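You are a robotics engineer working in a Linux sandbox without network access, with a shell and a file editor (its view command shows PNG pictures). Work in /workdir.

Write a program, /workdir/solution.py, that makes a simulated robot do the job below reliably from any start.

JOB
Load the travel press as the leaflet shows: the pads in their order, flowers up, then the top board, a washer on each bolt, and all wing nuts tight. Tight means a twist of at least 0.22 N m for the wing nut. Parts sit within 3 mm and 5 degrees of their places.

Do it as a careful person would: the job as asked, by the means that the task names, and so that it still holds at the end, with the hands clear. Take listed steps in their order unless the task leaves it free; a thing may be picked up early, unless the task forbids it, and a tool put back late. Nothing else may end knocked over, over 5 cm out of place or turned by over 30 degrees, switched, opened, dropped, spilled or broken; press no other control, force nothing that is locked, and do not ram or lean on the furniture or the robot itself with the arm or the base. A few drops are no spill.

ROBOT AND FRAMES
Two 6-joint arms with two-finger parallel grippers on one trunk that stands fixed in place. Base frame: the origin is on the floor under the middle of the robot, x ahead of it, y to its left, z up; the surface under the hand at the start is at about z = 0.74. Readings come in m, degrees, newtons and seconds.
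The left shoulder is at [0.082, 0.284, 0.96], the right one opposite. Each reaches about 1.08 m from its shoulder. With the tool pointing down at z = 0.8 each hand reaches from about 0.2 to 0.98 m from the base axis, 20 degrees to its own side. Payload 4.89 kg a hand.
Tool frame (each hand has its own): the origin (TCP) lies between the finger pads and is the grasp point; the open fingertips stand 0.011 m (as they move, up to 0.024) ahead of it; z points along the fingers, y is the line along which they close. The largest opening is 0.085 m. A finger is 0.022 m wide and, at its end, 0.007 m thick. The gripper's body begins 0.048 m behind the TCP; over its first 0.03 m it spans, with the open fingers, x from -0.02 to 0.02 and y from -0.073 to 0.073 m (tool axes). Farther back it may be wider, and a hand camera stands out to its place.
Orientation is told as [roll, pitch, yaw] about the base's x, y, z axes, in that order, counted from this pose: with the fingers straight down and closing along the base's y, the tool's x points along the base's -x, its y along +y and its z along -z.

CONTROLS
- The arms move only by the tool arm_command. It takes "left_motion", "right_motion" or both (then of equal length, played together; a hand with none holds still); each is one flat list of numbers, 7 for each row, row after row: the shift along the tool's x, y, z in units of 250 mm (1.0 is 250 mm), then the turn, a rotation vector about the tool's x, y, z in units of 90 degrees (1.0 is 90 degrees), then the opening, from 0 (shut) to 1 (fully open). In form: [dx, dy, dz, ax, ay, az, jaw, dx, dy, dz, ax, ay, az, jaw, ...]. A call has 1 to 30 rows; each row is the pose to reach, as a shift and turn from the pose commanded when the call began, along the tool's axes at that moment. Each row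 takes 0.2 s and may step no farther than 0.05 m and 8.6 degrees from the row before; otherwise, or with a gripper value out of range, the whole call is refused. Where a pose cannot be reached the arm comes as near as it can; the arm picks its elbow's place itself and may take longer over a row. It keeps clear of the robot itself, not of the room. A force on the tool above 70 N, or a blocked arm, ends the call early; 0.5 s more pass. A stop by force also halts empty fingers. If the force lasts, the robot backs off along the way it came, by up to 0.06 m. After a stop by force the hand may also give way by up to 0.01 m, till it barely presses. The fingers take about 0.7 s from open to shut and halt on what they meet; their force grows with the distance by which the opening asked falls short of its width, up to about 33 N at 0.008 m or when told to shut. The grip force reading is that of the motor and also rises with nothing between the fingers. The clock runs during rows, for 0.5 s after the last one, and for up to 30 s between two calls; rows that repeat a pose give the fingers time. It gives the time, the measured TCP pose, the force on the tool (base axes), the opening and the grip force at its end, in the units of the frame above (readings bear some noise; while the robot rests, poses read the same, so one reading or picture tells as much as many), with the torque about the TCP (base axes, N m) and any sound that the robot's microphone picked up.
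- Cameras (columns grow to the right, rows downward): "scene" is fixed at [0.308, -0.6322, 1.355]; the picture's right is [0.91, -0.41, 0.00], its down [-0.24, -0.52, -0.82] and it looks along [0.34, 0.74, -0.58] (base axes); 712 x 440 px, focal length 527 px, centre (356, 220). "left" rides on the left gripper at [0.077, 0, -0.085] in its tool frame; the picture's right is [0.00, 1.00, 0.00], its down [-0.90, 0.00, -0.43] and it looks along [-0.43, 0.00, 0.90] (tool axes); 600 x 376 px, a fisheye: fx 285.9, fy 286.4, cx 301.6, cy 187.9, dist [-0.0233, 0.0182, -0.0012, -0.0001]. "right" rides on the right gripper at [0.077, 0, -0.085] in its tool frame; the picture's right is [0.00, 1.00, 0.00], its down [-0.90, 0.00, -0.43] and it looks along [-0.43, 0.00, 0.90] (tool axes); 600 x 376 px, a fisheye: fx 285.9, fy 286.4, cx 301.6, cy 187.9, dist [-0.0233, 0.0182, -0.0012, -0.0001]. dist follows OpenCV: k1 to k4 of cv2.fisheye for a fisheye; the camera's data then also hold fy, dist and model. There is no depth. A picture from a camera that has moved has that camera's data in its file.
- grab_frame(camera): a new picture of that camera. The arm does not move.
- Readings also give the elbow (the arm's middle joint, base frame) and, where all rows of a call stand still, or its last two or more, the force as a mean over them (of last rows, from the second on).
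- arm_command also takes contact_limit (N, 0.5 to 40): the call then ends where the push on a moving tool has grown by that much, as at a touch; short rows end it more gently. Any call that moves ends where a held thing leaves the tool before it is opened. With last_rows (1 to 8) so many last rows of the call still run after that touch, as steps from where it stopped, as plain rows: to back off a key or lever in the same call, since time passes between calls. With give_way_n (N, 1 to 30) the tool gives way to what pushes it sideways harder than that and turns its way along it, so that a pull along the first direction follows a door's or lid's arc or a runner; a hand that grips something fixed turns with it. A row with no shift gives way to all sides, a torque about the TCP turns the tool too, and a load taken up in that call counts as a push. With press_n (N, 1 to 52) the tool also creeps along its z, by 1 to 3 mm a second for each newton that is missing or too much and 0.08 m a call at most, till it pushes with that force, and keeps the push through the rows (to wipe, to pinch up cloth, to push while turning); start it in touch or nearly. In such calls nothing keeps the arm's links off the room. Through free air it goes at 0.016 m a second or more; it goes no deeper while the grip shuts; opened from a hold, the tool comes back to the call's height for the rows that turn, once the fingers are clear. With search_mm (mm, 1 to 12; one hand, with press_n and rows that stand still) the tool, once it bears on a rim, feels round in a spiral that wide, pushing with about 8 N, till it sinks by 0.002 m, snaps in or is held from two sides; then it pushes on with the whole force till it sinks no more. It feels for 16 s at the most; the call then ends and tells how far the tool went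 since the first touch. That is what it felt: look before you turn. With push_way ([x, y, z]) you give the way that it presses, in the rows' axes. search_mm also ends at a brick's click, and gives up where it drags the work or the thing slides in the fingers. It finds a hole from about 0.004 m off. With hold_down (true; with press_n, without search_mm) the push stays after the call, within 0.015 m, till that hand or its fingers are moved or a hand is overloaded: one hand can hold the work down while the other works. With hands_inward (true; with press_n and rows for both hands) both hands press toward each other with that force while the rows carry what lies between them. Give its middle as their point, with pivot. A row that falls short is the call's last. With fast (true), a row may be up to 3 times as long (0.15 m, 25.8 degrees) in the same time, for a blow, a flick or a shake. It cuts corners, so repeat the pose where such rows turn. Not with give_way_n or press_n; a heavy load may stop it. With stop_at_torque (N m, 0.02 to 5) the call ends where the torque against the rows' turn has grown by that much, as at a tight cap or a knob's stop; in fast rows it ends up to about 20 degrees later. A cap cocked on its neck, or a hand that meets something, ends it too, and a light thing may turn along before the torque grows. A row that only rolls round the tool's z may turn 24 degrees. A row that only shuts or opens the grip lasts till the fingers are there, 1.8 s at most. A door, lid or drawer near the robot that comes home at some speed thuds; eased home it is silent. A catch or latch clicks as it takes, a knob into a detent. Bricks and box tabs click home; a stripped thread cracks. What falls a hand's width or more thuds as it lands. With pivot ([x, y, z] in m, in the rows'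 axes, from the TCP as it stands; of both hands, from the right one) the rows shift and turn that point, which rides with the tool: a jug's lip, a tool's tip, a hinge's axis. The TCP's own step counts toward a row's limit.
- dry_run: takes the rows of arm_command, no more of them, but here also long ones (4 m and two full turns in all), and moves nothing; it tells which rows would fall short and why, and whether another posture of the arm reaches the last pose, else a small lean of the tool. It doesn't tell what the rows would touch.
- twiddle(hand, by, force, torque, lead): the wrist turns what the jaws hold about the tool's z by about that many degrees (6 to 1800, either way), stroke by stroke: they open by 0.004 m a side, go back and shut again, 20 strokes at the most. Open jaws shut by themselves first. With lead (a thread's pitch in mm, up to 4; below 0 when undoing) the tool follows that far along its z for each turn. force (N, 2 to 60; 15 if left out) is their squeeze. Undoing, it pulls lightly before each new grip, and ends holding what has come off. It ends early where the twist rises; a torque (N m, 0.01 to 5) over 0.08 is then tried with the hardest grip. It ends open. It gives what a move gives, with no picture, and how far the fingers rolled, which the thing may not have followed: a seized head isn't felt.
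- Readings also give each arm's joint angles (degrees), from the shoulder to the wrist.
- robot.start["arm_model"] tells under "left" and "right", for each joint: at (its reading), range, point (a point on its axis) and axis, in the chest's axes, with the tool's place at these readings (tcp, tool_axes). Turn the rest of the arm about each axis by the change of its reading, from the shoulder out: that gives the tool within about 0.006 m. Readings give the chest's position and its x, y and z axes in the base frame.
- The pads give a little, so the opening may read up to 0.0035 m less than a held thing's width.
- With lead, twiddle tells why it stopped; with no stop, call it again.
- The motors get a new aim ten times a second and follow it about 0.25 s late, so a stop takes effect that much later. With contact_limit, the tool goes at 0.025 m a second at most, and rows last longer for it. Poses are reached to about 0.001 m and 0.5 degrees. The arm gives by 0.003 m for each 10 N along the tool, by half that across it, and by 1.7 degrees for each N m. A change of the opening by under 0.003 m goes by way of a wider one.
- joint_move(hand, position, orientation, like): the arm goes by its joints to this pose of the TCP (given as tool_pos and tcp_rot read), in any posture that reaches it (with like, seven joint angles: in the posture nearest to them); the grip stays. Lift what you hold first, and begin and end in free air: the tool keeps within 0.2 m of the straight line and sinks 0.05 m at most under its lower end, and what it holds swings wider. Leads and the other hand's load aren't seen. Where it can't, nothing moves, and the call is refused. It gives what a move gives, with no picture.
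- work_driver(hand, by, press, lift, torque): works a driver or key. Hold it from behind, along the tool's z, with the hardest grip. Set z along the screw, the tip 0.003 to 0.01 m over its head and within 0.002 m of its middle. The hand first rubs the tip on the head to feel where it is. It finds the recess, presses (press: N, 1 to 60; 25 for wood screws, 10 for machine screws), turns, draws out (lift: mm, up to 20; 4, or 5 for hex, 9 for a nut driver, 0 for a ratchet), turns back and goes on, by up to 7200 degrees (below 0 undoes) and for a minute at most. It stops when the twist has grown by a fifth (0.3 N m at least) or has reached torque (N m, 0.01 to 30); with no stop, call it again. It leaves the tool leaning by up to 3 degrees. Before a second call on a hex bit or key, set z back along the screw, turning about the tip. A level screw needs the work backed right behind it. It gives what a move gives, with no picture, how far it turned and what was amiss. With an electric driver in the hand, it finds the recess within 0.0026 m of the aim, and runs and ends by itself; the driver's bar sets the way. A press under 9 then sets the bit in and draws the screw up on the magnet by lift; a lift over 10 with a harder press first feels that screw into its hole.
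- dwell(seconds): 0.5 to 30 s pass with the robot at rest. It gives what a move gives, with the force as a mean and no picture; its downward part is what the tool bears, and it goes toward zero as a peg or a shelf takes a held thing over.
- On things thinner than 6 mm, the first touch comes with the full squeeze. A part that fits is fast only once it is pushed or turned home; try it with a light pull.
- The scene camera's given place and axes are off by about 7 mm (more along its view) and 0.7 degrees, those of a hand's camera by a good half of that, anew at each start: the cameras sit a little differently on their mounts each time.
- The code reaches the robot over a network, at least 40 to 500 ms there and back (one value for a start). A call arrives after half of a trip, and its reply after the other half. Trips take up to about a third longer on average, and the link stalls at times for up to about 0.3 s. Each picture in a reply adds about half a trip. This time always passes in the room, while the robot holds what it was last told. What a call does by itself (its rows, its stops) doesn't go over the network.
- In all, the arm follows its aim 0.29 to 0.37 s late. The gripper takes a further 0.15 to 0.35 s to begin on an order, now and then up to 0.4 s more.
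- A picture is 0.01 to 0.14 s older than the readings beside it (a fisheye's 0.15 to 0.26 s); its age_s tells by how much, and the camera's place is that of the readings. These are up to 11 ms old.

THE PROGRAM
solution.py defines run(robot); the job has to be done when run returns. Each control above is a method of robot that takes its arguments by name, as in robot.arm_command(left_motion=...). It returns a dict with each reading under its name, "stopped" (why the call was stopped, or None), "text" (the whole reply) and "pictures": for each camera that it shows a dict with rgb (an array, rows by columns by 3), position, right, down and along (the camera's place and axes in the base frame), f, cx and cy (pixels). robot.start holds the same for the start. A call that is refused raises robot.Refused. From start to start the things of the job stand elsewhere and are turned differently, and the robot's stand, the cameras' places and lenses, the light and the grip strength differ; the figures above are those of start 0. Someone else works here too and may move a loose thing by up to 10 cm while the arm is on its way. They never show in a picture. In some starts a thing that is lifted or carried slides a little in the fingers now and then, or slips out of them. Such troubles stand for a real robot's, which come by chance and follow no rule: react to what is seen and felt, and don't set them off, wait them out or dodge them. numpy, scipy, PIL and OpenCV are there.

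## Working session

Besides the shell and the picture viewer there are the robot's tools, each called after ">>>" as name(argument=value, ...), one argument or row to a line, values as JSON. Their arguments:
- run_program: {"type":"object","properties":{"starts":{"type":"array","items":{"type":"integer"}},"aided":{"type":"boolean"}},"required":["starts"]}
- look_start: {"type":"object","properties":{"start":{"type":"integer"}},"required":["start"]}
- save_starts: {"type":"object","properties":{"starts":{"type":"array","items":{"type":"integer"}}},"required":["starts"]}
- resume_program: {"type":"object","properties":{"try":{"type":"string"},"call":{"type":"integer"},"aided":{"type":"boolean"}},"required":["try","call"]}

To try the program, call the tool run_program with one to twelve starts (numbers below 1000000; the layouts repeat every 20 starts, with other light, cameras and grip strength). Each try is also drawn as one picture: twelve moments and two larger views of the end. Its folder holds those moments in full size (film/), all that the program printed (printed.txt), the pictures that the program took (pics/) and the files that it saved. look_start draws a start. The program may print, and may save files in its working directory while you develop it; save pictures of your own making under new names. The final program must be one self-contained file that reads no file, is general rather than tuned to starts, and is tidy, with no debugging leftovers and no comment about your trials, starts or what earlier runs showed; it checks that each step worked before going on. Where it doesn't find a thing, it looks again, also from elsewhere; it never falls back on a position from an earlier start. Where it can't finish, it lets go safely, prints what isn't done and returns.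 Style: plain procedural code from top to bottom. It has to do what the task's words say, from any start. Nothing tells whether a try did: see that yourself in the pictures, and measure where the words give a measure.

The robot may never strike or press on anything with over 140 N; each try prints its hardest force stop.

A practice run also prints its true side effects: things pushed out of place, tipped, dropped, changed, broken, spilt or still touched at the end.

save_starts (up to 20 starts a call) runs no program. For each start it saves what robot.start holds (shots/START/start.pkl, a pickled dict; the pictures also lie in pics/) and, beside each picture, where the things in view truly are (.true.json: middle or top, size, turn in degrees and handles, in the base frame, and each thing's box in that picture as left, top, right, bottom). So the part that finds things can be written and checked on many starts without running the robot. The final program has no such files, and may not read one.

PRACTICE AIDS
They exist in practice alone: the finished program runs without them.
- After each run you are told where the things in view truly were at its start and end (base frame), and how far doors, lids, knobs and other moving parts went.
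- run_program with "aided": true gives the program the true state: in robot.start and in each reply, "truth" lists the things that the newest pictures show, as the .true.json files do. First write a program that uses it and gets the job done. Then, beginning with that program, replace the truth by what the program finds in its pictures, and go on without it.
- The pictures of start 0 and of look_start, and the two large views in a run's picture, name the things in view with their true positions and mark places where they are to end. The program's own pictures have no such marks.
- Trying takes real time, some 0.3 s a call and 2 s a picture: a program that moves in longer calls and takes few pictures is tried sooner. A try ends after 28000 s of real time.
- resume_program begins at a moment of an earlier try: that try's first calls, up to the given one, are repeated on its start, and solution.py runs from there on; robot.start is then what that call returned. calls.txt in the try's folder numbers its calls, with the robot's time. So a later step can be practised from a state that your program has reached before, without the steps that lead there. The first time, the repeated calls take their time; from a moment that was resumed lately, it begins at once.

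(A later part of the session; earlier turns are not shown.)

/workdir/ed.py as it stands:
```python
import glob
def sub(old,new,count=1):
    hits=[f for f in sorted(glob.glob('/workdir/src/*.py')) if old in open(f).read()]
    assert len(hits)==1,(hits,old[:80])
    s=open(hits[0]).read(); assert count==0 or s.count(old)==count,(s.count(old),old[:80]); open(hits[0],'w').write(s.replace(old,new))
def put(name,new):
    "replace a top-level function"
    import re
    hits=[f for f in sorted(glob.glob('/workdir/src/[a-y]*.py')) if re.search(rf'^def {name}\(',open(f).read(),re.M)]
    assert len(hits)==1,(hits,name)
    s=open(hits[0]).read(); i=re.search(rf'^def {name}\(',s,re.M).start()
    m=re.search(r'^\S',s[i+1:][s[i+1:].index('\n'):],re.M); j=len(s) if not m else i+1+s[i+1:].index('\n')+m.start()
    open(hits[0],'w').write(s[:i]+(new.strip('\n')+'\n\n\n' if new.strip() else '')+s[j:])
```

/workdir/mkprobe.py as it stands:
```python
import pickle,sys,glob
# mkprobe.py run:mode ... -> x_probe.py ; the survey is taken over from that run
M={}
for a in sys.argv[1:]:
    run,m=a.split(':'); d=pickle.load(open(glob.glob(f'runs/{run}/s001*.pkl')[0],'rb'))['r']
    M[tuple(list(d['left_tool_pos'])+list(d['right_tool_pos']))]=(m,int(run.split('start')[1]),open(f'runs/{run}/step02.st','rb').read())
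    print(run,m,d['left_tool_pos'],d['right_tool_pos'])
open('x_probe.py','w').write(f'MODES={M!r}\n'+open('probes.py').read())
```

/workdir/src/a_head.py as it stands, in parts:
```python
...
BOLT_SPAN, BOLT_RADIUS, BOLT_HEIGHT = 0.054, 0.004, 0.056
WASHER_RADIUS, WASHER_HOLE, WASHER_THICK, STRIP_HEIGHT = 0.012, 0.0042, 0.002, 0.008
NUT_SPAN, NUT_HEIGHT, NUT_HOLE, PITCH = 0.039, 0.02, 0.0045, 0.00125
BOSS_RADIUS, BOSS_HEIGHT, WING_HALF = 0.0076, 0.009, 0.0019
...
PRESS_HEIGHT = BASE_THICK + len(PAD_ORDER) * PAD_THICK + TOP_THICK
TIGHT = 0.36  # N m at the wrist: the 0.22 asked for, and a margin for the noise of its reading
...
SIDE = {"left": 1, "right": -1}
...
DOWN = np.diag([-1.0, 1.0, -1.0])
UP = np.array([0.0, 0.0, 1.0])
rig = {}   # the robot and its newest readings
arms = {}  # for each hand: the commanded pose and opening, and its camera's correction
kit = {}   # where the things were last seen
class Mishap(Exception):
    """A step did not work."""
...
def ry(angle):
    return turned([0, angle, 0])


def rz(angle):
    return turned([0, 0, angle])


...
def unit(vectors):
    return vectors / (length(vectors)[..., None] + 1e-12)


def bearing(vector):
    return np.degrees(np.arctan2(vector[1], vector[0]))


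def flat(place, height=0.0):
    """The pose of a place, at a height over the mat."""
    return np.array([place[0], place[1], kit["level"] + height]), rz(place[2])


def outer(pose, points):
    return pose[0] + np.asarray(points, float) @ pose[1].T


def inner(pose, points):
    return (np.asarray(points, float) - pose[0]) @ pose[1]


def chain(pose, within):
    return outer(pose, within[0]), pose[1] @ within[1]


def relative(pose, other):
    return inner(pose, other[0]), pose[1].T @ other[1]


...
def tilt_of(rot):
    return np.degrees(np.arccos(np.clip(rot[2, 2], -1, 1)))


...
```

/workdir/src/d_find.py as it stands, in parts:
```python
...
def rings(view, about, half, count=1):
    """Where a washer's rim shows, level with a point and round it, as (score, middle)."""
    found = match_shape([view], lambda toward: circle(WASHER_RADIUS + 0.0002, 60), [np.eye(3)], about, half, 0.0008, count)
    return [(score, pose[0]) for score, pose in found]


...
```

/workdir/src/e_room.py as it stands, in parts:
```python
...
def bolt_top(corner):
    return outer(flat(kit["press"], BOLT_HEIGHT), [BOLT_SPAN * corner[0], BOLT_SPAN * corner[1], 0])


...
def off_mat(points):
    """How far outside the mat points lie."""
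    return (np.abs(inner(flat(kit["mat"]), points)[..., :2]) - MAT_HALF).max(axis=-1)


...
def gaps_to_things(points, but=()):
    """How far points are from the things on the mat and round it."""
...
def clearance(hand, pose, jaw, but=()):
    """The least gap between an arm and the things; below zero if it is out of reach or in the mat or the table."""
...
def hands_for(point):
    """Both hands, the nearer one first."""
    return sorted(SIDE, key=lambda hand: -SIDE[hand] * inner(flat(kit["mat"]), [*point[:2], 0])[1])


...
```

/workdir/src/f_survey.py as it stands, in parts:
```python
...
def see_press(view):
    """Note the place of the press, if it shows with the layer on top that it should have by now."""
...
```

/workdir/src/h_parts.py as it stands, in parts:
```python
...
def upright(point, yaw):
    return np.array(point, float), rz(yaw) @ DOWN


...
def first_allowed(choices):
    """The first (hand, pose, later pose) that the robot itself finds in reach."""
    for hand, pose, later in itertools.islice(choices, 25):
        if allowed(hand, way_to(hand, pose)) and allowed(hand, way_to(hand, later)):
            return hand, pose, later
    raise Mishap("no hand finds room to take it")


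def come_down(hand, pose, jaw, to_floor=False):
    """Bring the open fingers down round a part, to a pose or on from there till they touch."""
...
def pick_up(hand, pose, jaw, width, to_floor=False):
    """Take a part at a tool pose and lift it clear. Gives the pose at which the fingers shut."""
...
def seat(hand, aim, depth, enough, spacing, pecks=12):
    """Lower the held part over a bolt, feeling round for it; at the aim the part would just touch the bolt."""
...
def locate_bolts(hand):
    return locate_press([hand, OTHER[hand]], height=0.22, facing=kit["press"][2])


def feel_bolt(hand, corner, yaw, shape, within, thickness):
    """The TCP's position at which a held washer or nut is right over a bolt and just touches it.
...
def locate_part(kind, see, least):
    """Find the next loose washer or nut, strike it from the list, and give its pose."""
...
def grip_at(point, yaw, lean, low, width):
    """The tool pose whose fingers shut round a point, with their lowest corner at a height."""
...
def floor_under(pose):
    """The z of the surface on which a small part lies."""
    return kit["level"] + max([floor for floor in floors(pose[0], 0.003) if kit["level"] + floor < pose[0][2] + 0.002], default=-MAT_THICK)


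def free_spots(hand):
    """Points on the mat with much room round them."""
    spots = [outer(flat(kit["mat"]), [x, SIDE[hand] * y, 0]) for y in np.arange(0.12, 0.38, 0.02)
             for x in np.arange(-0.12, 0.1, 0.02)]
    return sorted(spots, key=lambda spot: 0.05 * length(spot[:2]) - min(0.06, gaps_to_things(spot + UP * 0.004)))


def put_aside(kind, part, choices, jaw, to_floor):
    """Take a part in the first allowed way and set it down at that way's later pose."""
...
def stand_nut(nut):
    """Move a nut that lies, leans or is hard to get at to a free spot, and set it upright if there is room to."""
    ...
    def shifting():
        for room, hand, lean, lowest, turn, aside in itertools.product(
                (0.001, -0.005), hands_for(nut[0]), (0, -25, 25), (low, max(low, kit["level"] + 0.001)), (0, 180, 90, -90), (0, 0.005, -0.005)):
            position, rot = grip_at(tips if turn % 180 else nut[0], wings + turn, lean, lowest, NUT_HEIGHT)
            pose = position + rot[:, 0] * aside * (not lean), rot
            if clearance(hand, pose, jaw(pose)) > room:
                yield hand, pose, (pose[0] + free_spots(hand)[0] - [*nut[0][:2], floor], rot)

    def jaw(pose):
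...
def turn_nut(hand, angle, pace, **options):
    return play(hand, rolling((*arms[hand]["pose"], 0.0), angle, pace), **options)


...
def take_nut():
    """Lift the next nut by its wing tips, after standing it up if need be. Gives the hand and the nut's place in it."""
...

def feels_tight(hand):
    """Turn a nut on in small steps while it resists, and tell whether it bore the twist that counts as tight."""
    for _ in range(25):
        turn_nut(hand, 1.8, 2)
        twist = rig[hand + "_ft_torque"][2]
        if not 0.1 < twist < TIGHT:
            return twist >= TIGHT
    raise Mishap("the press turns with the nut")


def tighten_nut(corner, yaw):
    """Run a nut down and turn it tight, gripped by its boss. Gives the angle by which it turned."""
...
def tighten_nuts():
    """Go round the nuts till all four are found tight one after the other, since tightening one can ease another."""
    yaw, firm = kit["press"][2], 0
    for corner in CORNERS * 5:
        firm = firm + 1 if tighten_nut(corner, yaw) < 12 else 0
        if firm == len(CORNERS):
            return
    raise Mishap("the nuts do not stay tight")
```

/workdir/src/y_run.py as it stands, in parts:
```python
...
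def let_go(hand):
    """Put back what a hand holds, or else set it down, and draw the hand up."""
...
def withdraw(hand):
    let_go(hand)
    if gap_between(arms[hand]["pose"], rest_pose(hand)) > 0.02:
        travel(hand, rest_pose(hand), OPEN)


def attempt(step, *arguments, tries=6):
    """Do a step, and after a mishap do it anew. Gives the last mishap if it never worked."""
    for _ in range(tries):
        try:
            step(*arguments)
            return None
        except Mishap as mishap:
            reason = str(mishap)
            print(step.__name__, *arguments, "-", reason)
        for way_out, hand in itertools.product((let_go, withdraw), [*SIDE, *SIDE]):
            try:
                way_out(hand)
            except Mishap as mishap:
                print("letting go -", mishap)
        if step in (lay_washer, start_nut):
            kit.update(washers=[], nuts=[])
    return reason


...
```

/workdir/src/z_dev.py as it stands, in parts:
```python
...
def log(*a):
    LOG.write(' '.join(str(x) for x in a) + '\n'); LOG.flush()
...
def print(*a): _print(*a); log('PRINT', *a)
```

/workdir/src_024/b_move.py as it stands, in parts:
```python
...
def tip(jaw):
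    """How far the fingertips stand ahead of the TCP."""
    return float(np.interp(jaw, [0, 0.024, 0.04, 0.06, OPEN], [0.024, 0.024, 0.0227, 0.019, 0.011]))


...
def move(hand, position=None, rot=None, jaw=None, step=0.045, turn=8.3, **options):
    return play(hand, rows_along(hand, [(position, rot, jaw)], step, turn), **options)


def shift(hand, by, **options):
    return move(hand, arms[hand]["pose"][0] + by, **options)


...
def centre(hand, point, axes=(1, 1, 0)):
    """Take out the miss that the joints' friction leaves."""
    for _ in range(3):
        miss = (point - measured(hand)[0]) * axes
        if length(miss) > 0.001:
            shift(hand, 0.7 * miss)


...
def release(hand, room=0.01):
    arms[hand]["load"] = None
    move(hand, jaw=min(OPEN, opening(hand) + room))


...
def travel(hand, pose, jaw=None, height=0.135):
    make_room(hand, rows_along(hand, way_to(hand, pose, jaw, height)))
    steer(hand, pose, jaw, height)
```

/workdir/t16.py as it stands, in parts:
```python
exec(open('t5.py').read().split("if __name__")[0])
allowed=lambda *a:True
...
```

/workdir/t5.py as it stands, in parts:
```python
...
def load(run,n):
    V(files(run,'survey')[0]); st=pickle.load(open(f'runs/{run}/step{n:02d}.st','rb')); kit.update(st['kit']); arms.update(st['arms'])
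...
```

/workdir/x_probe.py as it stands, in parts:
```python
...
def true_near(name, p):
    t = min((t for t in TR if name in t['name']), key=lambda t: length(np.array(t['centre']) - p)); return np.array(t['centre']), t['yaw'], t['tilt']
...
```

```bash
cd /workdir && cat > e43.py <<'E'
from ed import *
put('feels_tight','''
def feels_tight(hand):
    """Turn a nut on in small steps while it resists, and tell whether it bore the twist that counts as tight."""
    twists = [0.0]
    for _ in range(35):
        turn_nut(hand, 1.8, 2)
        twists.append(rig[hand + "_ft_torque"][2])
        if twists[-1] < 0.1 or np.mean(twists[-2:]) >= TIGHT:
            return twists[-1] >= 0.1
    raise Mishap("the press turns with the nut")
''')
sub('tighten_nut(corner, yaw) < 12 else','tighten_nut(corner, yaw) < 16 else')
put('lay_washer','''
def tip_washer(washer):
    """Draw a washer that lies too flat to pinch half over the mat's edge, where it tips up."""
    def choices():
        for swing, hand in itertools.product(sorted(range(-100, 101, 10), key=abs), hands_for(washer[0])):
            spots = washer[0] - np.arange(0, 0.35, 0.001)[:, None] * rz(kit["mat"][2] + swing)[:, 0]
            spots = spots[off_mat(spots) < 0.0065]
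            gaps = gaps_to_things(spots)
            poses = [upright(spot + UP * tip(0), kit["mat"][2]) for spot in (*spots[::15], spots[-1])]
            if (off_mat(spots[-1]) > 0.005 and gaps[-1] > 0.03 and gaps.min() > min(WASHER_RADIUS, gaps[0]) - 0.001
                    and all(clearance(hand, pose, 0, ("strip",)) > -0.001 for pose in poses)):
                yield hand, poses[0], poses[-1]

    if floor_under(washer) != kit["level"]:
        raise Mishap("a washer lies flat where the fingers cannot get it up")
    hand, pose, later = first_allowed(choices())
    come_down(hand, pose, 0.0, True)
    shift(hand, later[0] - pose[0], step=0.006, press_n=5)
    centre(hand, later[0])
    shift(hand, UP * 0.03, step=0.004)
    kit["washers"].insert(0, later[0] - UP * tip(0))


def rack_washer(washer):
    """Take a washer that leans on something and lay it on a free strip."""
    strip = max(kit["strips"], key=lambda spot: gaps_to_things(spot, ("strip",)))
    low, wheels = floor_under(washer) + 0.0005, bearing(washer[1][:, 2])

    def choices():
        for room, hand, turn, aside, flip in itertools.product((0.001, -0.003, -0.02), hands_for(washer[0]), (0, 180),
                                                               (0, 0.005, -0.005, 0.009, -0.009), (0, 180)):
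            position, rot = grip_at(washer[0], wheels + turn, 0, low, 2 * WASHER_RADIUS)
            pose, later = (position + rot[:, 0] * aside, rot), rz(kit["mat"][2] + flip) @ DOWN
            middle = flat([*strip[:2], 0], STRIP_HEIGHT + washer[0][2] - low)[0]
            if clearance(hand, pose, WASHER_JAW, ("press",)) > room:
                yield hand, pose, (middle - later @ inner(pose, washer[0]), later)

    put_aside("washers", washer, choices(), lambda pose: WASHER_JAW, True)


def take_washer(corner):
    """Lift the next washer off its strip; a fallen one is first put back. Gives the hand and the washer's place in it."""
    def choices():
        for room, hand, turn in itertools.product((0.001, -0.004, -0.02), hands_for(washer[0]), (0, 180, 15, -15)):
            pose = grip_at(washer[0], kit["mat"][2] + turn, 0, washer[0][2] - 0.004, 2 * WASHER_RADIUS)
            if clearance(hand, pose, WASHER_JAW, ("strip",)) > room:
                yield hand, pose, upright(bolt_top(corner) + UP * 0.02, kit["press"][2])

    for _ in range(5):
        washer = locate_part("washers", see_washer, 0.5)
        if tilt_of(washer[1]) > 12:
            rack_washer(washer)
        elif washer[0][2] < floor_under(washer) + 0.005:
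            tip_washer(washer)
        else:
            hand, pose, _ = first_allowed(choices())
            return hand, inner(pick_up(hand, pose, WASHER_JAW, 2 * WASHER_RADIUS), washer[0]) * [1, 0, 1]
    raise Mishap("the washer does not stay on its strip")


def lay_washer(corner):
    hand, within = take_washer(corner)
    seat(hand, feel_bolt(hand, corner, kit["press"][2], washer_edges, within, WASHER_THICK), 0.008, 0.004, 0.0005)
    release(hand)
    view = locate_bolts(hand)
    score = rings(view, bolt_top(corner) + UP * (PRESS_HEIGHT + 0.001 - BOLT_HEIGHT), 0.002)[0][0]
    log("washer on", score)
    if score < 0.42:
        raise Mishap("the washer is not on its bolt")
    kit["washered"].append(corner)
    see_press(view)
'''.replace('wheels','downhill'))
sub('NUT_SPAN, NUT_HEIGHT, NUT_HOLE, PITCH =','WASHER_JAW = 2 * WASHER_RADIUS + 0.012\nNUT_SPAN, NUT_HEIGHT, NUT_HOLE, PITCH =')
s=open('probes.py').read()
s+='''
def p_wdrop(n):
    rng = DEV['rng']
    for k in range(int(n)):
        try:
            hand, within = take_washer((1, 1))
        except Mishap as m:
            print('MISHAP', m)
            for h in SIDE: let_go(h)
            kit['washers'].insert(0, true_near('washer', DEV['last'])[0]); continue
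        print('holding', within)
        p = arms[hand]['pose'][0] + [rng.uniform(-0.02, 0.02), rng.choice([-1, 1]) * rng.uniform(0.008, 0.025), -0.015]
        move(hand, p); release(hand); shift(hand, UP * 0.02); t = true_near('washer', p); print('dropped', t); DEV['last'] = t[0]
        kit['washers'].insert(0, t[0])
def p_ndrop(n):
    rng = DEV['rng']
    for k in range(int(n)):
        try:
            hand, within = take_nut()
        except Mishap as m:
            print('MISHAP', m)
            for h in SIDE: withdraw(h)
            kit.update(washers=[], nuts=[]); continue
        print('holding', within)
        p = free_spots(hand)[int(rng.integers(0, 60))] + UP * 0.07
        travel(hand, (p, rz(rng.uniform(-60, 60)) @ ry(rng.uniform(25, 45)) @ DOWN)); release(hand); shift(hand, UP * 0.02); t = true_near('nut', p); print('dropped', t)
        kit['nuts'].insert(0, t[0])
'''
open('probes.py','w').write(s)
E
python e43.py; python mkprobe.py 024_start0:wdrop-5 024_start3:wdrop-5 024_start6:ndrop-5 024_start44:ndrop-5 && python mk.py extra=x_probe.py
```

```text
024_start0 wdrop-5 [0.5645, 0.3673, 1.0534] [0.5476, -0.12, 1.0732]
024_start3 wdrop-5 [0.5387, 0.1554, 1.0902] [0.6703, -0.3576, 1.0337]
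024_start6 ndrop-5 [0.7075, 0.2878, 1.0124] [0.5385, -0.2791, 1.0309]
024_start44 ndrop-5 [0.5669, 0.4732, 1.0869] [0.5572, -0.062, 1.0803]
1983 lines
unused: ['__doc__', 'p_drop', 'p_ndrop', 'p_nut', 'p_washer', 'p_wdrop']
```

>>> run_program(
  starts=[0,3,6,44],
  aided=true,
)

```text
start 0: the program ran to its end; ended at 308 s after 229 calls; force stops 0; side effects: none; picture: runs/028_start0/film.png
truly, at the start (base frame, m): green blotting pad middle [0.727, 0.3, 0.775], turned -87.0 degrees; yellow blotting pad middle [0.57, 0.455, 0.775], turned -94.0 degrees; pink blotting pad middle [0.727, 0.455, 0.775], turned -88.0 degrees; blue blotting pad middle [0.57, 0.3, 0.775], turned -92.0 degrees; white blotting pad middle [0.727, -0.215, 0.775], turned -86.0 degrees; travel press top middle [0.72, -0.055, 0.765], turned -90.0 degrees; washer middle [0.598, -0.02, 0.758], turned -90.0 degrees; washer middle [0.598, -0.086, 0.758], turned -90.0 degrees; washer middle [0.598, -0.152, 0.758], turned -90.0 degrees; washer middle [0.598, -0.218, 0.758], turned -90.0 degrees; wing nut middle [0.519, 0.16, 0.759], turned 35.0 degrees; wing nut middle [0.667, -0.298, 0.759], turned 136.0 degrees; wing nut middle [0.483, -0.082, 0.75], turned -114.0 degrees; wing nut middle [0.503, 0.031, 0.759], turned -100.0 degrees; travel press work board middle [0.652, 0.12, 0.756], turned -90.0 degrees; travel press base middle [0.652, 0.12, 0.777], turned -90.0 degrees
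truly, at the end (base frame, m): green blotting pad middle [0.727, 0.3, 0.775], turned -87.0 degrees; yellow blotting pad middle [0.57, 0.455, 0.775], turned -94.0 degrees; pink blotting pad middle [0.727, 0.455, 0.775], turned -88.0 degrees; blue blotting pad middle [0.57, 0.3, 0.775], turned -92.0 degrees; white blotting pad middle [0.727, -0.215, 0.775], turned -86.0 degrees; travel press top middle [0.72, -0.055, 0.765], turned -90.0 degrees; washer middle [0.522, -0.009, 0.75], turned -93.0 degrees; washer middle [0.54, -0.044, 0.75], turned -84.0 degrees; washer middle [0.61, -0.131, 0.75], turned -90.0 degrees; washer middle [0.514, -0.24, 0.75], turned 178.0 degrees; wing nut middle [0.519, 0.16, 0.759], turned 35.0 degrees; wing nut middle [0.667, -0.298, 0.759], turned 136.0 degrees; wing nut middle [0.483, -0.082, 0.75], turned -114.0 degrees; wing nut middle [0.503, 0.031, 0.759], turned -100.0 degrees; travel press base middle [0.652, 0.12, 0.777], turned -90.0 degrees; travel press work board middle [0.652, 0.12, 0.756], turned -90.0 degrees
holding [0.0001 0.     0.0199]
dropped (array([ 0.603, -0.206,  0.755]), -90.0, 25)
holding [-0.0008 -0.      0.0206]
dropped (array([ 0.579, -0.24 ,  0.75 ]), -180.0, 0)
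holding [0.0006 0.     0.0201]
dropped (array([ 0.614, -0.059,  0.75 ]), -90.0, 0)
holding [ 0.0004 -0.      0.0194]
dropped (array([0.599, 0.004, 0.75 ]), -90.0, 0)
holding [0.0001 0.     0.0204]
dropped (array([ 0.61 , -0.131,  0.75 ]), -90.0, 0)

start 3: the program ran to its end; ended at 306 s after 222 calls; force stops 0; side effects: none; picture: runs/028_start3/film.png
truly, at the start (base frame, m): green blotting pad middle [0.677, 0.2, 0.775], turned -87.0 degrees; yellow blotting pad middle [0.52, 0.355, 0.775], turned -94.0 degrees; pink blotting pad middle [0.677, 0.355, 0.775], turned -88.0 degrees; blue blotting pad middle [0.52, 0.2, 0.775], turned -92.0 degrees; white blotting pad middle [0.677, -0.315, 0.775], turned -86.0 degrees; travel press top middle [0.67, -0.155, 0.765], turned -90.0 degrees; washer middle [0.548, -0.12, 0.758], turned -90.0 degrees; washer middle [0.548, -0.186, 0.758], turned -90.0 degrees; washer middle [0.548, -0.252, 0.758], turned -90.0 degrees; washer middle [0.548, -0.318, 0.758], turned -90.0 degrees; wing nut middle [0.617, -0.248, 0.759], turned -176.0 degrees; wing nut middle [0.478, -0.32, 0.759], turned -113.0 degrees; wing nut middle [0.542, -0.072, 0.759], turned 0.0 degrees; wing nut middle [0.477, -0.073, 0.759], turned -120.0 degrees; travel press base middle [0.602, 0.02, 0.777], turned -90.0 degrees; travel press work board middle [0.602, 0.02, 0.756], turned -90.0 degrees
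truly, at the end (base frame, m): green blotting pad middle [0.677, 0.2, 0.775], turned -87.0 degrees; yellow blotting pad middle [0.52, 0.355, 0.775], turned -94.0 degrees; pink blotting pad middle [0.677, 0.355, 0.775], turned -88.0 degrees; blue blotting pad middle [0.52, 0.2, 0.775], turned -92.0 degrees; white blotting pad middle [0.677, -0.315, 0.775], turned -86.0 degrees; travel press top middle [0.67, -0.155, 0.765], turned -90.0 degrees; washer middle [0.548, -0.12, 0.758], turned -90.0 degrees; washer middle [0.479, -0.207, 0.75], turned -91.0 degrees; washer middle [0.548, -0.252, 0.758], turned -90.0 degrees; washer middle [0.545, -0.297, 0.75], turned 1.0 degrees; wing nut middle [0.617, -0.248, 0.759], turned -176.0 degrees; wing nut middle [0.478, -0.32, 0.759], turned -113.0 degrees; wing nut middle [0.542, -0.072, 0.759], turned 0.0 degrees; wing nut middle [0.477, -0.073, 0.759], turned -120.0 degrees; travel press base middle [0.602, 0.02, 0.777], turned -90.0 degrees; travel press work board middle [0.602, 0.02, 0.756], turned -90.0 degrees
holding [0.0003 0.     0.0193]
dropped (array([ 0.532, -0.207,  0.75 ]), -90.0, 0)
holding [-0.0007 -0.      0.0196]
dropped (array([ 0.551, -0.33 ,  0.755]), -90.0, 25)
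holding [-0.0006 -0.      0.0199]
dropped (array([ 0.545, -0.304,  0.754]), 1.0, 22)
holding [-0.0001 -0.      0.0202]
dropped (array([ 0.557, -0.331,  0.755]), -90.0, 23)
holding [0.0001 0.     0.0199]
dropped (array([ 0.545, -0.297,  0.75 ]), 1.0, 0)

start 6: the program ran to its end; ended at 240 s after 129 calls; force stops 0; side effects: none; picture: runs/028_start6/film.png
truly, at the start (base frame, m): green blotting pad middle [0.627, 0.2, 0.775], turned -87.0 degrees; yellow blotting pad middle [0.47, 0.355, 0.775], turned -94.0 degrees; pink blotting pad middle [0.627, 0.355, 0.775], turned -88.0 degrees; blue blotting pad middle [0.47, 0.2, 0.775], turned -92.0 degrees; white blotting pad middle [0.627, -0.315, 0.775], turned -86.0 degrees; travel press top middle [0.62, -0.155, 0.765], turned -90.0 degrees; washer middle [0.498, -0.12, 0.758], turned -90.0 degrees; washer middle [0.498, -0.186, 0.758], turned -90.0 degrees; washer middle [0.498, -0.252, 0.758], turned -90.0 degrees; washer middle [0.498, -0.318, 0.758], turned -90.0 degrees; wing nut middle [0.494, -0.391, 0.759], turned -58.0 degrees; wing nut middle [0.428, 0.021, 0.759], turned -123.0 degrees; wing nut middle [0.423, -0.147, 0.759], turned 170.0 degrees; wing nut middle [0.404, -0.316, 0.759], turned -88.0 degrees; travel press work board middle [0.552, 0.02, 0.756], turned -90.0 degrees; travel press base middle [0.552, 0.02, 0.777], turned -90.0 degrees
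truly, at the end (base frame, m): green blotting pad middle [0.627, 0.2, 0.775], turned -87.0 degrees; yellow blotting pad middle [0.47, 0.355, 0.775], turned -94.0 degrees; pink blotting pad middle [0.627, 0.355, 0.775], turned -88.0 degrees; blue blotting pad middle [0.47, 0.2, 0.775], turned -92.0 degrees; white blotting pad middle [0.627, -0.315, 0.775], turned -86.0 degrees; travel press top middle [0.62, -0.155, 0.765], turned -90.0 degrees; washer middle [0.498, -0.12, 0.758], turned -90.0 degrees; washer middle [0.498, -0.186, 0.758], turned -90.0 degrees; washer middle [0.498, -0.252, 0.758], turned -90.0 degrees; washer middle [0.498, -0.318, 0.758], turned -90.0 degrees; wing nut middle [0.421, -0.352, 0.759], turned -44.0 degrees; wing nut middle [0.428, 0.021, 0.759], turned -123.0 degrees; wing nut middle [0.423, -0.147, 0.759], turned 170.0 degrees; wing nut middle [0.404, -0.316, 0.759], turned -88.0 degrees; travel press work board middle [0.552, 0.02, 0.756], turned -90.0 degrees; travel press base middle [0.552, 0.02, 0.777], turned -90.0 degrees
holding [ 0.0001 -0.      0.0188]
dropped (array([ 0.521, -0.116,  0.759]), -110.0, 0)
holding [ 0.0005 -0.      0.0193]
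dropped (array([ 0.51 , -0.215,  0.759]), -102.0, 0)
holding [0.0002 0.     0.0233]
dropped (array([ 0.477, -0.225,  0.759]), -69.0, 0)
holding [-0.0003  0.      0.0238]
dropped (array([ 0.418, -0.346,  0.759]), -68.0, 0)
holding [0.0001 0.     0.0189]
dropped (array([ 0.421, -0.352,  0.759]), -44.0, 0)

start 44: the program ran to its end; ended at 577 s after 270 calls; force stops 0; side effects: none; picture: runs/028_start44/film.png
truly, at the start (base frame, m): green blotting pad middle [0.677, 0.35, 0.775], turned -87.0 degrees; yellow blotting pad middle [0.52, 0.505, 0.775], turned -94.0 degrees; pink blotting pad middle [0.677, 0.505, 0.775], turned -88.0 degrees; blue blotting pad middle [0.52, 0.35, 0.775], turned -92.0 degrees; white blotting pad middle [0.677, -0.165, 0.775], turned -86.0 degrees; travel press top middle [0.67, -0.005, 0.765], turned -90.0 degrees; washer middle [0.548, 0.03, 0.758], turned -90.0 degrees; washer middle [0.548, -0.036, 0.758], turned -90.0 degrees; washer middle [0.548, -0.102, 0.758], turned -90.0 degrees; washer middle [0.548, -0.168, 0.758], turned -90.0 degrees; wing nut middle [0.431, -0.061, 0.75], turned -63.0 degrees; wing nut middle [0.413, 0.09, 0.75], turned 105.0 degrees; wing nut middle [0.496, 0.049, 0.759], turned 115.0 degrees; wing nut middle [0.489, -0.028, 0.759], turned 132.0 degrees; travel press base middle [0.602, 0.17, 0.777], turned -90.0 degrees; travel press work board middle [0.602, 0.17, 0.756], turned -90.0 degrees
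truly, at the end (base frame, m): green blotting pad middle [0.677, 0.35, 0.775], turned -87.0 degrees; yellow blotting pad middle [0.52, 0.505, 0.775], turned -94.0 degrees; pink blotting pad middle [0.677, 0.505, 0.775], turned -88.0 degrees; blue blotting pad middle [0.52, 0.35, 0.775], turned -92.0 degrees; white blotting pad middle [0.677, -0.165, 0.775], turned -86.0 degrees; travel press top middle [0.67, -0.005, 0.765], turned -90.0 degrees; washer middle [0.548, 0.03, 0.758], turned -90.0 degrees; washer middle [0.548, -0.036, 0.758], turned -90.0 degrees; washer middle [0.55, -0.101, 0.758], turned -95.0 degrees; washer middle [0.548, -0.168, 0.758], turned -90.0 degrees; wing nut middle [0.482, -0.127, 0.756], turned 162.0 degrees; wing nut middle [0.487, -0.056, 0.759], turned 113.0 degrees; wing nut middle [0.487, -0.17, 0.755], turned 112.0 degrees; wing nut middle [0.489, -0.028, 0.759], turned 132.0 degrees; travel press work board middle [0.602, 0.17, 0.756], turned -90.0 degrees; travel press base middle [0.602, 0.17, 0.777], turned -90.0 degrees
holding [ 0.0001 -0.      0.0193]
dropped (array([ 0.594, -0.168,  0.755]), 90.0, 118)
MISHAP the nut does not stand up
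holding [ 0.0006 -0.      0.0237]
dropped (array([ 0.479, -0.116,  0.755]), -60.0, 118)
holding [ 0.0001 -0.      0.0184]
dropped (array([ 0.51 , -0.079,  0.759]), 51.0, 0)
holding [0.0003 0.     0.0189]
dropped (array([ 0.487, -0.056,  0.759]), 113.0, 0)
```

```bash
cd /workdir && grep 'tip_washer' runs/028_start0/log.txt | grep -v 'travel\|DRY' | head -9 | cut -c1-220; echo;  grep 'tip_washer' runs/028_start3/log.txt | grep -v 'travel\|DRY' | head -9 | cut -c1-220; grep 'see_washer' runs/028_start0/log.txt | cut -c1-120; echo; grep '= see_nut\|^aside\|wing\[\|PRINT' runs/028_start44/log.txt | sed 's/p_ndrop\/take_nut\///; s/stand_nut\/put_aside//' | cut -c1-190 | head -60
```

```text
84 112.0 p_wdrop/take_washer/tip_washer/come_down/centre r [579.2,-239.3,797.9] [-0.1,0.3,-0.1] [1.0,0.2,0.3] T 0.0 o 0.1 27.0  
85 114.1 p_wdrop/take_washer/tip_washer/come_down/sink r [577.7,-240.5,777.7] [-0.1,0.3,-0.1] [-0.5,-0.7,0.2] T 0.01 o 0.1 26.6  
86 115.1 p_wdrop/take_washer/tip_washer/come_down/centre r [578.0,-239.6,777.9] [-0.1,0.3,-0.1] [0.0,0.4,-1.2] T 0.0 o 0.1 27.2  
87 116.8 p_wdrop/take_washer/tip_washer/come_down/sink r [579.3,-239.3,774.8] [-0.1,0.3,-0.1] [0.3,0.2,0.8] T 0.05 o 0.1 22.9 >> TOUCH 
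88 120.9 p_wdrop/take_washer/tip_washer r [486.9,-239.7,773.1] [-0.1,0.1,-0.1] [-0.1,1.1,0.3] T 0.03 o 0.1 26.5  | washe[514,-240,750]178,0
89 123.3 p_wdrop/take_washer/tip_washer r [486.4,-240.4,803.7] [-0.1,0.1,-0.1] [-0.4,0.6,0.3] T 0.02 o 0.1 26.9  
138 183.2 p_wdrop/take_washer/tip_washer/come_down/centre r [614.9,-58.6,797.8] [0.4,0.0,0.1] [0.0,0.0,0.4] T -0.01 o 0.0 21.9  
139 185.3 p_wdrop/take_washer/tip_washer/come_down/sink r [614.4,-59.1,777.8] [0.4,0.0,0.1] [-0.9,0.0,0.6] T -0.02 o 0.0 21.5  
140 187.2 p_wdrop/take_washer/tip_washer/come_down/sink r [614.4,-59.4,775.0] [0.4,0.0,0.1] [0.6,-0.3,1.1] T -0.01 o 0.0 21.6 >> TOUCH 

41 49.5 p_wdrop/take_washer/tip_washer/come_down/centre r [532.4,-206.5,796.1] [0.0,0.1,0.0] [0.2,0.3,0.6] T 0.03 o 0.1 20.3  
42 51.5 p_wdrop/take_washer/tip_washer/come_down/sink r [531.5,-205.9,777.7] [0.0,0.1,0.0] [-0.4,0.0,0.1] T -0.01 o 0.1 19.9  
43 52.5 p_wdrop/take_washer/tip_washer/come_down/centre r [532.9,-207.6,777.6] [0.1,0.1,0.0] [0.1,-0.4,-0.5] T 0.04 o 0.1 19.7  
44 54.5 p_wdrop/take_washer/tip_washer/come_down/sink r [533.1,-206.7,774.9] [0.0,0.1,0.0] [0.0,0.5,0.1] T 0.0 o 0.1 24.2 >> TOUCH 
45 58.5 p_wdrop/take_washer/tip_washer r [438.8,-207.2,772.9] [0.0,-0.1,0.0] [1.9,-0.3,2.4] T -0.03 o 0.1 24.0  | washe[479,-207,750]-91,0
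46 59.5 p_wdrop/take_washer/tip_washer/centre r [438.2,-206.9,772.7] [0.0,-0.2,0.0] [2.2,-1.6,6.0] T -0.01 o 0.1 24.3  
47 62.0 p_wdrop/take_washer/tip_washer r [438.6,-206.7,802.5] [0.0,0.0,0.0] [-0.6,0.0,0.5] T 0.0 o 0.1 19.4  
   = see_washer [0.9243, [[0.5981, -0.2177, 0.7574], [-0.1, -1.2, 0.0]]]  0.5s
   = see_washer [0.8348, [[0.6028, -0.2061, 0.7548], [1.2, 24.8, 92.6]]]  0.6s
   = see_washer [0.9178, [[0.5967, -0.2181, 0.7578], [-0.3, -0.7, -0.0]]]  0.7s
   = see_washer [0.9642, [[0.5787, -0.2393, 0.7495], [-0.8, -0.2, 89.0]]]  0.6s
   = see_washer [0.1314, [[0.5025, -0.2211, 0.7457], [2.8, 31.1, -177.4]]]  1.1s
   = see_washer [0.8912, [[0.5981, -0.0858, 0.7576], [0.1, 1.0, 179.3]]]  0.6s
   = see_washer [0.9629, [[0.6144, -0.059, 0.7498], [-0.0, 0.1, 57.9]]]  0.6s
   = see_washer [0.1311, [[0.5015, -0.0454, 0.7475], [-4.5, 25.0, 29.8]]]  0.9s
   = see_washer [0.8704, [[0.5981, -0.0196, 0.7574], [-0.2, 0.9, 121.0]]]  0.7s
   = see_washer [0.9469, [[0.5993, 0.0048, 0.7499], [-0.7, 0.3, 85.2]]]  0.7s
   = see_washer [0.1347, [[0.5014, -0.0014, 0.7565], [6.3, 38.2, -179.1]]]  0.9s
   = see_washer [0.8728, [[0.598, -0.1517, 0.7579], [-0.7, -0.1, -0.0]]]  0.7s

   = see_nut [0.5961, [[0.4963, 0.049, 0.7585], [1.1, 0.0, 25.0]]]  6.8s
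17 34.5 pick_up r [496.2,49.4,807.5] [0.1,0.0,25.1] [0.4,0.3,-0.2] T 0.01 o 38.8 35.0  | wing[496,49,789]115,0
PRINT holding [ 0.0001 -0.      0.0193]
18 39.1 p_ndrop/travel/steer r [582.0,-169.4,819.4] [0.2,33.2,-28.9] [0.1,-0.8,0.5] T -0.01 o 38.8 34.6  | wing[572,-164,804]61,33
19 40.8 p_ndrop/release r [582.1,-169.4,819.5] [0.2,33.1,-28.9] [0.2,1.5,-0.3] T -0.02 o 48.5 0.1  | wing[594,-168,755]90,118
PRINT dropped (array([ 0.594, -0.168,  0.755]), 90.0, 118)
   = see_nut [0.5806, [[0.5939, -0.1677, 0.7548], [179.9, 64.9, 179.7]]]  6.9s
aside right [[0.5985, -0.1677, 0.7735], [180.0, 0.0, -0.2]] [[0.4872, -0.1698, 0.7735], [180.0, 0.0, -0.2]]
39 82.9 /pick_up/grasp r [598.3,-167.5,771.5] [0.0,0.1,179.8] [-0.5,-0.6,4.7] T -0.01 o 39.3 34.2  | wing[593,-167,756]90,116
40 84.8 /pick_up r [598.2,-168.0,800.3] [0.0,0.0,179.8] [-0.4,-0.3,-0.4] T -0.01 o 39.3 35.5  | wing[593,-168,784]90,116
41 88.8 /travel/steer r [487.0,-169.9,794.1] [-0.1,0.1,179.8] [-0.7,-0.5,-0.2] T 0.0 o 39.3 34.6  | wing[482,-170,778]90,116
42 92.6 /sink r [487.1,-169.8,771.7] [0.0,0.1,179.8] [0.9,0.3,0.6] T -0.06 o 39.3 35.1 >> TOUCH | wing[482,-170,756]90,116
43 94.3 /release r [487.1,-169.8,771.7] [0.0,0.1,179.8] [-0.2,-0.6,0.0] T 0.01 o 55.9 0.1  | wing[483,-170,755]90,118
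   = see_nut [0.5812, [[0.483, -0.1696, 0.7547], [-180.0, 65.2, -179.8]]]  6.6s
aside right [[0.483, -0.1696, 0.7735], [180.0, 0.0, -89.8]] [[0.4827, -0.1698, 0.7735], [180.0, 0.0, -89.8]]
62 136.6 /pick_up/grasp r [483.6,-169.2,773.0] [0.0,0.0,90.3] [0.2,0.4,2.1] T -0.01 o 19.6 35.2  | wing[486,-170,756]92,111
63 138.5 /pick_up r [483.1,-169.4,801.5] [0.1,0.0,90.3] [0.1,0.6,0.5] T 0.01 o 19.6 34.7  | wing[485,-170,784]92,111
64 141.5 /travel/steer r [482.6,-169.7,793.3] [0.0,0.0,90.3] [0.0,-0.2,0.2] T 0.01 o 19.6 35.2  | wing[485,-170,776]92,111
66 146.8 /release r [483.2,-169.8,773.3] [0.0,0.0,90.3] [-0.7,-0.4,0.0] T -0.01 o 35.5 0.1  | wing[486,-171,755]95,118
   = see_nut [0.5701, [[0.4868, -0.1707, 0.7548], [-179.0, 65.4, -173.7]]]  7.0s
aside right [[0.4868, -0.1707, 0.7735], [180.0, 0.0, -84.5]] [[0.4827, -0.1698, 0.7735], [180.0, 0.0, -84.5]]
85 187.4 /pick_up/grasp r [486.6,-170.8,773.3] [-0.1,0.0,95.5] [-1.2,-0.8,1.5] T 0.06 o 19.7 34.8  | wing[489,-170,756]96,109
86 189.3 /pick_up r [486.8,-170.7,802.4] [-0.1,-0.1,95.5] [0.1,0.3,0.4] T 0.0 o 19.7 34.6  | wing[489,-170,785]96,109
87 192.3 /travel/steer r [482.9,-169.9,792.9] [-0.1,0.0,95.5] [0.5,0.4,-0.4] T -0.03 o 19.7 35.2  | wing[485,-170,776]96,109
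88 195.9 /sink r [482.6,-169.9,773.1] [-0.1,0.0,95.5] [-0.2,0.5,0.8] T 0.0 o 19.7 35.0 >> TOUCH | wing[485,-170,756]96,109
89 197.8 /release r [482.6,-169.9,773.1] [-0.1,0.0,95.5] [0.1,-0.3,-0.6] T -0.02 o 35.1 0.0  | wing[486,-170,755]101,118
   = see_nut [0.5995, [[0.4866, -0.1703, 0.755], [-179.7, 65.3, -169.2]]]  7.1s
aside right [[0.4866, -0.1703, 0.7735], [180.0, 0.0, -79.5]] [[0.4827, -0.1698, 0.7735], [180.0, 0.0, -79.5]]
108 238.5 /pick_up/grasp r [486.3,-169.8,773.0] [-0.1,0.0,100.5] [-1.1,0.4,1.8] T -0.01 o 19.8 34.6  | wing[489,-170,756]101,115
109 240.4 /pick_up r [486.5,-169.9,802.0] [-0.1,0.0,100.5] [-0.6,0.5,-0.2] T 0.03 o 19.8 34.8  | wing[489,-170,785]101,114
110 243.4 /travel/steer r [483.1,-169.9,793.6] [-0.1,0.0,100.5] [0.0,0.0,-0.5] T -0.01 o 19.8 34.3  | wing[486,-170,776]101,114
111 247.5 /sink r [482.5,-169.7,773.2] [-0.1,0.0,100.5] [0.0,-0.2,-0.2] T 0.01 o 19.8 34.8 >> TOUCH | wing[485,-170,756]101,114
112 249.2 /release r [482.5,-169.7,773.2] [-0.1,0.0,100.5] [-0.2,0.0,-1.0] T 0.05 o 35.3 0.1  | wing[486,-170,755]105,118
   = see_nut [0.5899, [[0.486, -0.1701, 0.755], [179.0, 65.3, -165.9]]]  7.3s
aside right [[0.486, -0.1701, 0.7735], [-180.0, 0.0, -75.0]] [[0.4827, -0.1698, 0.7735], [-180.0, 0.0, -75.0]]
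131 290.4 /pick_up/grasp r [485.9,-169.9,772.9] [0.0,0.1,105.1] [-0.2,-0.1,2.6] T -0.01 o 19.7 35.5  | wing[489,-171,756]112,112
132 292.4 /pick_up r [486.3,-170.2,802.8] [0.0,0.1,105.1] [0.6,-0.1,-0.4] T 0.0 o 19.7 35.1  | wing[489,-171,786]113,112
133 295.4 /travel/steer r [483.0,-169.3,793.3] [0.0,0.1,105.1] [-0.1,-0.3,-0.5] T 0.02 o 19.7 34.8  | wing[486,-170,776]113,112
134 299.0 /sink r [482.9,-169.3,773.1] [0.0,0.1,105.1] [0.0,0.1,0.7] T 0.02 o 19.7 35.2 >> TOUCH | wing[486,-170,756]113,112
135 300.7 /release r [482.9,-169.3,773.1] [0.0,0.1,105.1] [0.3,0.5,-0.5] T -0.03 o 36.2 0.1  | wing[487,-170,755]112,118
PRINT MISHAP the nut does not stand up
   = see_nut [0.6237, [[0.4312, -0.0609, 0.7493], [-0.1, 0.2, 26.4]]]  12.7s
192 412.9 pick_up r [431.3,-60.9,803.4] [0.2,0.1,26.3] [-0.7,0.3,-0.2] T -0.03 o 38.7 34.5  | wing[431,-61,780]-63,0
PRINT holding [ 0.0006 -0.      0.0237]
193 417.1 p_ndrop/travel/steer r [503.7,-89.5,819.0] [-0.3,28.2,56.1] [0.5,0.2,0.4] T -0.01 o 38.7 34.6  | wing[497,-99,798]-33,28
194 418.8 p_ndrop/release r [503.6,-89.5,819.2] [-0.3,28.2,56.1] [0.1,0.6,0.3] T -0.02 o 48.9 0.0  | wing[479,-116,755]-60,118
PRINT dropped (array([ 0.479, -0.116,  0.755]), -60.0, 118)
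   = see_nut [0.5695, [[0.4791, -0.116, 0.7554], [-179.8, 64.1, 29.8]]]  6.8s
aside right [[0.4791, -0.116, 0.7735], [-180.0, 0.0, 119.7]] [[0.4827, -0.0898, 0.7735], [-180.0, 0.0, 119.7]]
213 456.1 /pick_up/grasp r [479.7,-115.8,773.1] [0.0,0.0,-60.2] [0.8,0.3,2.2] T -0.02 o 19.6 34.7  | wing[478,-117,756]-60,109
214 458.0 /pick_up r [479.1,-115.9,802.1] [-0.1,-0.1,-60.2] [-0.2,-0.4,0.2] T 0.02 o 19.6 34.9  | wing[477,-117,785]-60,109
215 461.0 /travel/steer r [482.7,-89.6,793.9] [-0.1,-0.1,-60.2] [1.1,0.5,0.8] T -0.03 o 19.6 35.3  | wing[481,-91,777]-60,108
216 464.7 /sink r [483.2,-89.4,773.2] [0.0,-0.1,-60.2] [1.0,0.3,-0.1] T -0.03 o 19.6 34.9 >> TOUCH | wing[481,-91,756]-60,108
217 466.6 /release r [483.2,-89.3,773.1] [0.0,-0.1,-60.2] [-0.4,-0.7,-0.6] T 0.03 o 35.4 0.0  | wing[474,-95,757]-60,108
218 468.8  r [482.7,-89.4,812.8] [0.0,-0.1,-60.2] [-0.1,0.3,0.0] T -0.03 o 35.4 0.1  | wing[474,-95,797]-60,108
220 473.2 locate_part/look_round/look_near/look/travel/steer r [543.6,-89.4,821.7] [-0.2,10.1,0.1] [0.7,-0.1,0.3] T 0.01 o 85.3 0.0  | wing[543,-125,818]0,108
224 478.6 locate_part/look_round/look_near/look/travel/steer r [488.3,-30.8,812.7] [-0.1,10.0,0.1] [0.4,-0.4,0.4] T -0.01 o 85.3 0.0  | washe[550,-101,758]-95,0 wing[482,-127,756]162,90
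   = see_nut [0.1077, [[0.466, -0.1066, 0.7551], [169.9, 58.6, -71.7]]]  6.7s
   = see_nut [0.5958, [[0.413, 0.0901, 0.7493], [0.5, 0.9, 15.0]]]  6.1s
247 526.5 pick_up r [412.9,90.0,798.5] [-0.1,0.0,14.8] [-0.1,-0.8,-0.6] T -0.02 o 39.0 34.4  | wing[412,90,781]105,0
```

```bash
cd /workdir && cat > e44.py <<'E'
from ed import *
put('tip_washer','''
def tip_washer(washer):
    """Push a washer that lies too flat to pinch half over the mat's edge, where it tips up; the fingers serve as a fork."""
    jaw, behind = 0.01, 0.022

    def choices():
        for room, swing, hand, flip in itertools.product((0.001, -0.002), sorted(range(-120, 121, 10), key=abs), hands_for(washer[0]), (0, 180)):
            back = rz(kit["mat"][2] + swing)[:, 0]
            spots = flat([*washer[0][:2], 0], 0.0005)[0] - np.arange(-0.003, 0.35, 0.001)[:, None] * back
            spots = spots[off_mat(spots) < 0.004]
            poses = [upright(spot + back * behind + UP * tip(jaw), bearing(back) + flip) for spot in (*spots[::15], spots[-1])]
            if off_mat(spots[-1]) > 0.002 and gaps_to_things(spots[-1]) > 0.03 and all(clearance(hand, pose, jaw) > room for pose in poses):
                yield hand, poses[0], poses[-1]

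    if floor_under(washer) != kit["level"]:
        raise Mishap("a washer lies flat where the fingers cannot get it up")
    hand, pose, later = first_allowed(choices())
    come_down(hand, pose, jaw, True)
    way = later[0] - pose[0]
    shift(hand, way, step=0.005, press_n=4)
    shift(hand, UP * 0.03 - unit(way) * 0.005, step=0.005)
    kit["washers"].insert(0, later[0] + unit(way) * behind - UP * tip(jaw))
''')
sub('''        for room, hand, lean, lowest, turn, aside in itertools.product(
                (0.001, -0.005), hands_for(nut[0]), (0, -25, 25), (low, max(low, kit["level"] + 0.001)), (0, 180, 90, -90), (0, 0.005, -0.005)):
            position, rot = grip_at(tips if turn % 180 else nut[0], wings + turn, lean, lowest, NUT_HEIGHT)
            pose = position + rot[:, 0] * aside * (not lean), rot
            if clearance(hand, pose, jaw(pose)) > room:
                yield hand, pose, (pose[0] + free_spots(hand)[0] - [*nut[0][:2], floor], rot)
''','''        for room, across, hand, lean, lowest, flip, aside in itertools.product(
                (0.001, -0.005), (90, 0) if lying else (0, 90), hands_for(nut[0]), (0, -25, 25),
                sorted({low, max(low, kit["level"] + 0.001)}), (0, 180), (0, 0.005, -0.005)):
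            position, rot = grip_at(tips if across else nut[0], wings + across + flip, lean, lowest, NUT_HEIGHT)
            pose = position + rot[:, 0] * aside, rot
            if not (lean and aside) and clearance(hand, pose, jaw(pose)) > room:
                handy = rz((kit["mat"][2] + 135 * SIDE[hand] - bearing(nut[1][:, 2])) * lying)
                yield hand, pose, chain((free_spots(hand)[0], handy), (pose[0] - [*nut[0][:2], floor], rot))
''')
E
python e44.py; cat > t17.py <<'E'
exec(open('t16.py').read().split("if __name__")[0])
def put_aside(kind,part,choices,jaw,tf):
    c=next(choices,None)
    if not c: OUT.append(None); return
    hand,pose,later=c; new=chain(later,relative(pose,part)); OUT.append((hand,new))
for run in ('024_start44','024_start12','024_start53','024_start0'):
    load(run,12 if run!='024_start12' and run!='024_start0' else 8); res=[]
    for h in SIDE: arms[h].update(bracing=False,load=None)
    for y in (-.25,.2):
      for tilt in (92,116):
        for yaw in range(0,360,90):
            nut=(outer(flat(kit['mat']),[-0.1,y,.007]) if y<0 else outer(flat(kit['mat']),[-0.12,0.05,.007]),rz(yaw)@ry(tilt)); s=''
            for k in range(3):
                OUT=[]; stand_nut(nut)
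                if not OUT[0]: s+='N'; break
                nut=OUT[0][1]; s+=OUT[0][0][0]
                if tilt_of(nut[1])<30: break
            else: s+='!'
            res.append(s)
    print(run,*res)
E
time python t17.py
```

```text
Traceback (most recent call last):
  File "/workdir/t17.py", line 1, in <module>
    exec(open('t16.py').read().split("if __name__")[0])
    ~~~~^^^^^^^^^^^^^^^^^^^^^^^^^^^^^^^^^^^^^^^^^^^^^^^
  File "<string>", line 1
    exec(open('t5.py').read().split("
                                    ^
SyntaxError: unterminated string literal (detected at line 1)

real	0m0.081s
user	0m0.049s
sys	0m0.008s
```

```bash
cd /workdir && sed -i '1s/.*/exec(open("t16.py").read().split("\\nif __name__")[0])/' t17.py && time python t17.py
```

```text
024_start44 rr r rr r rr rr rr r r lll! l lll! lll! lll! r lll!
024_start12 r r r rr r r r rr r lll! r lll! lll! lll! lll! lll!
024_start53 rr rr r r rr rr r r lr lr l l lll! lll! r r
024_start0 r r r rr rr r r rr r N r N lll! N r N
real	0m42.191s
user	0m41.873s
sys	0m0.129s
```

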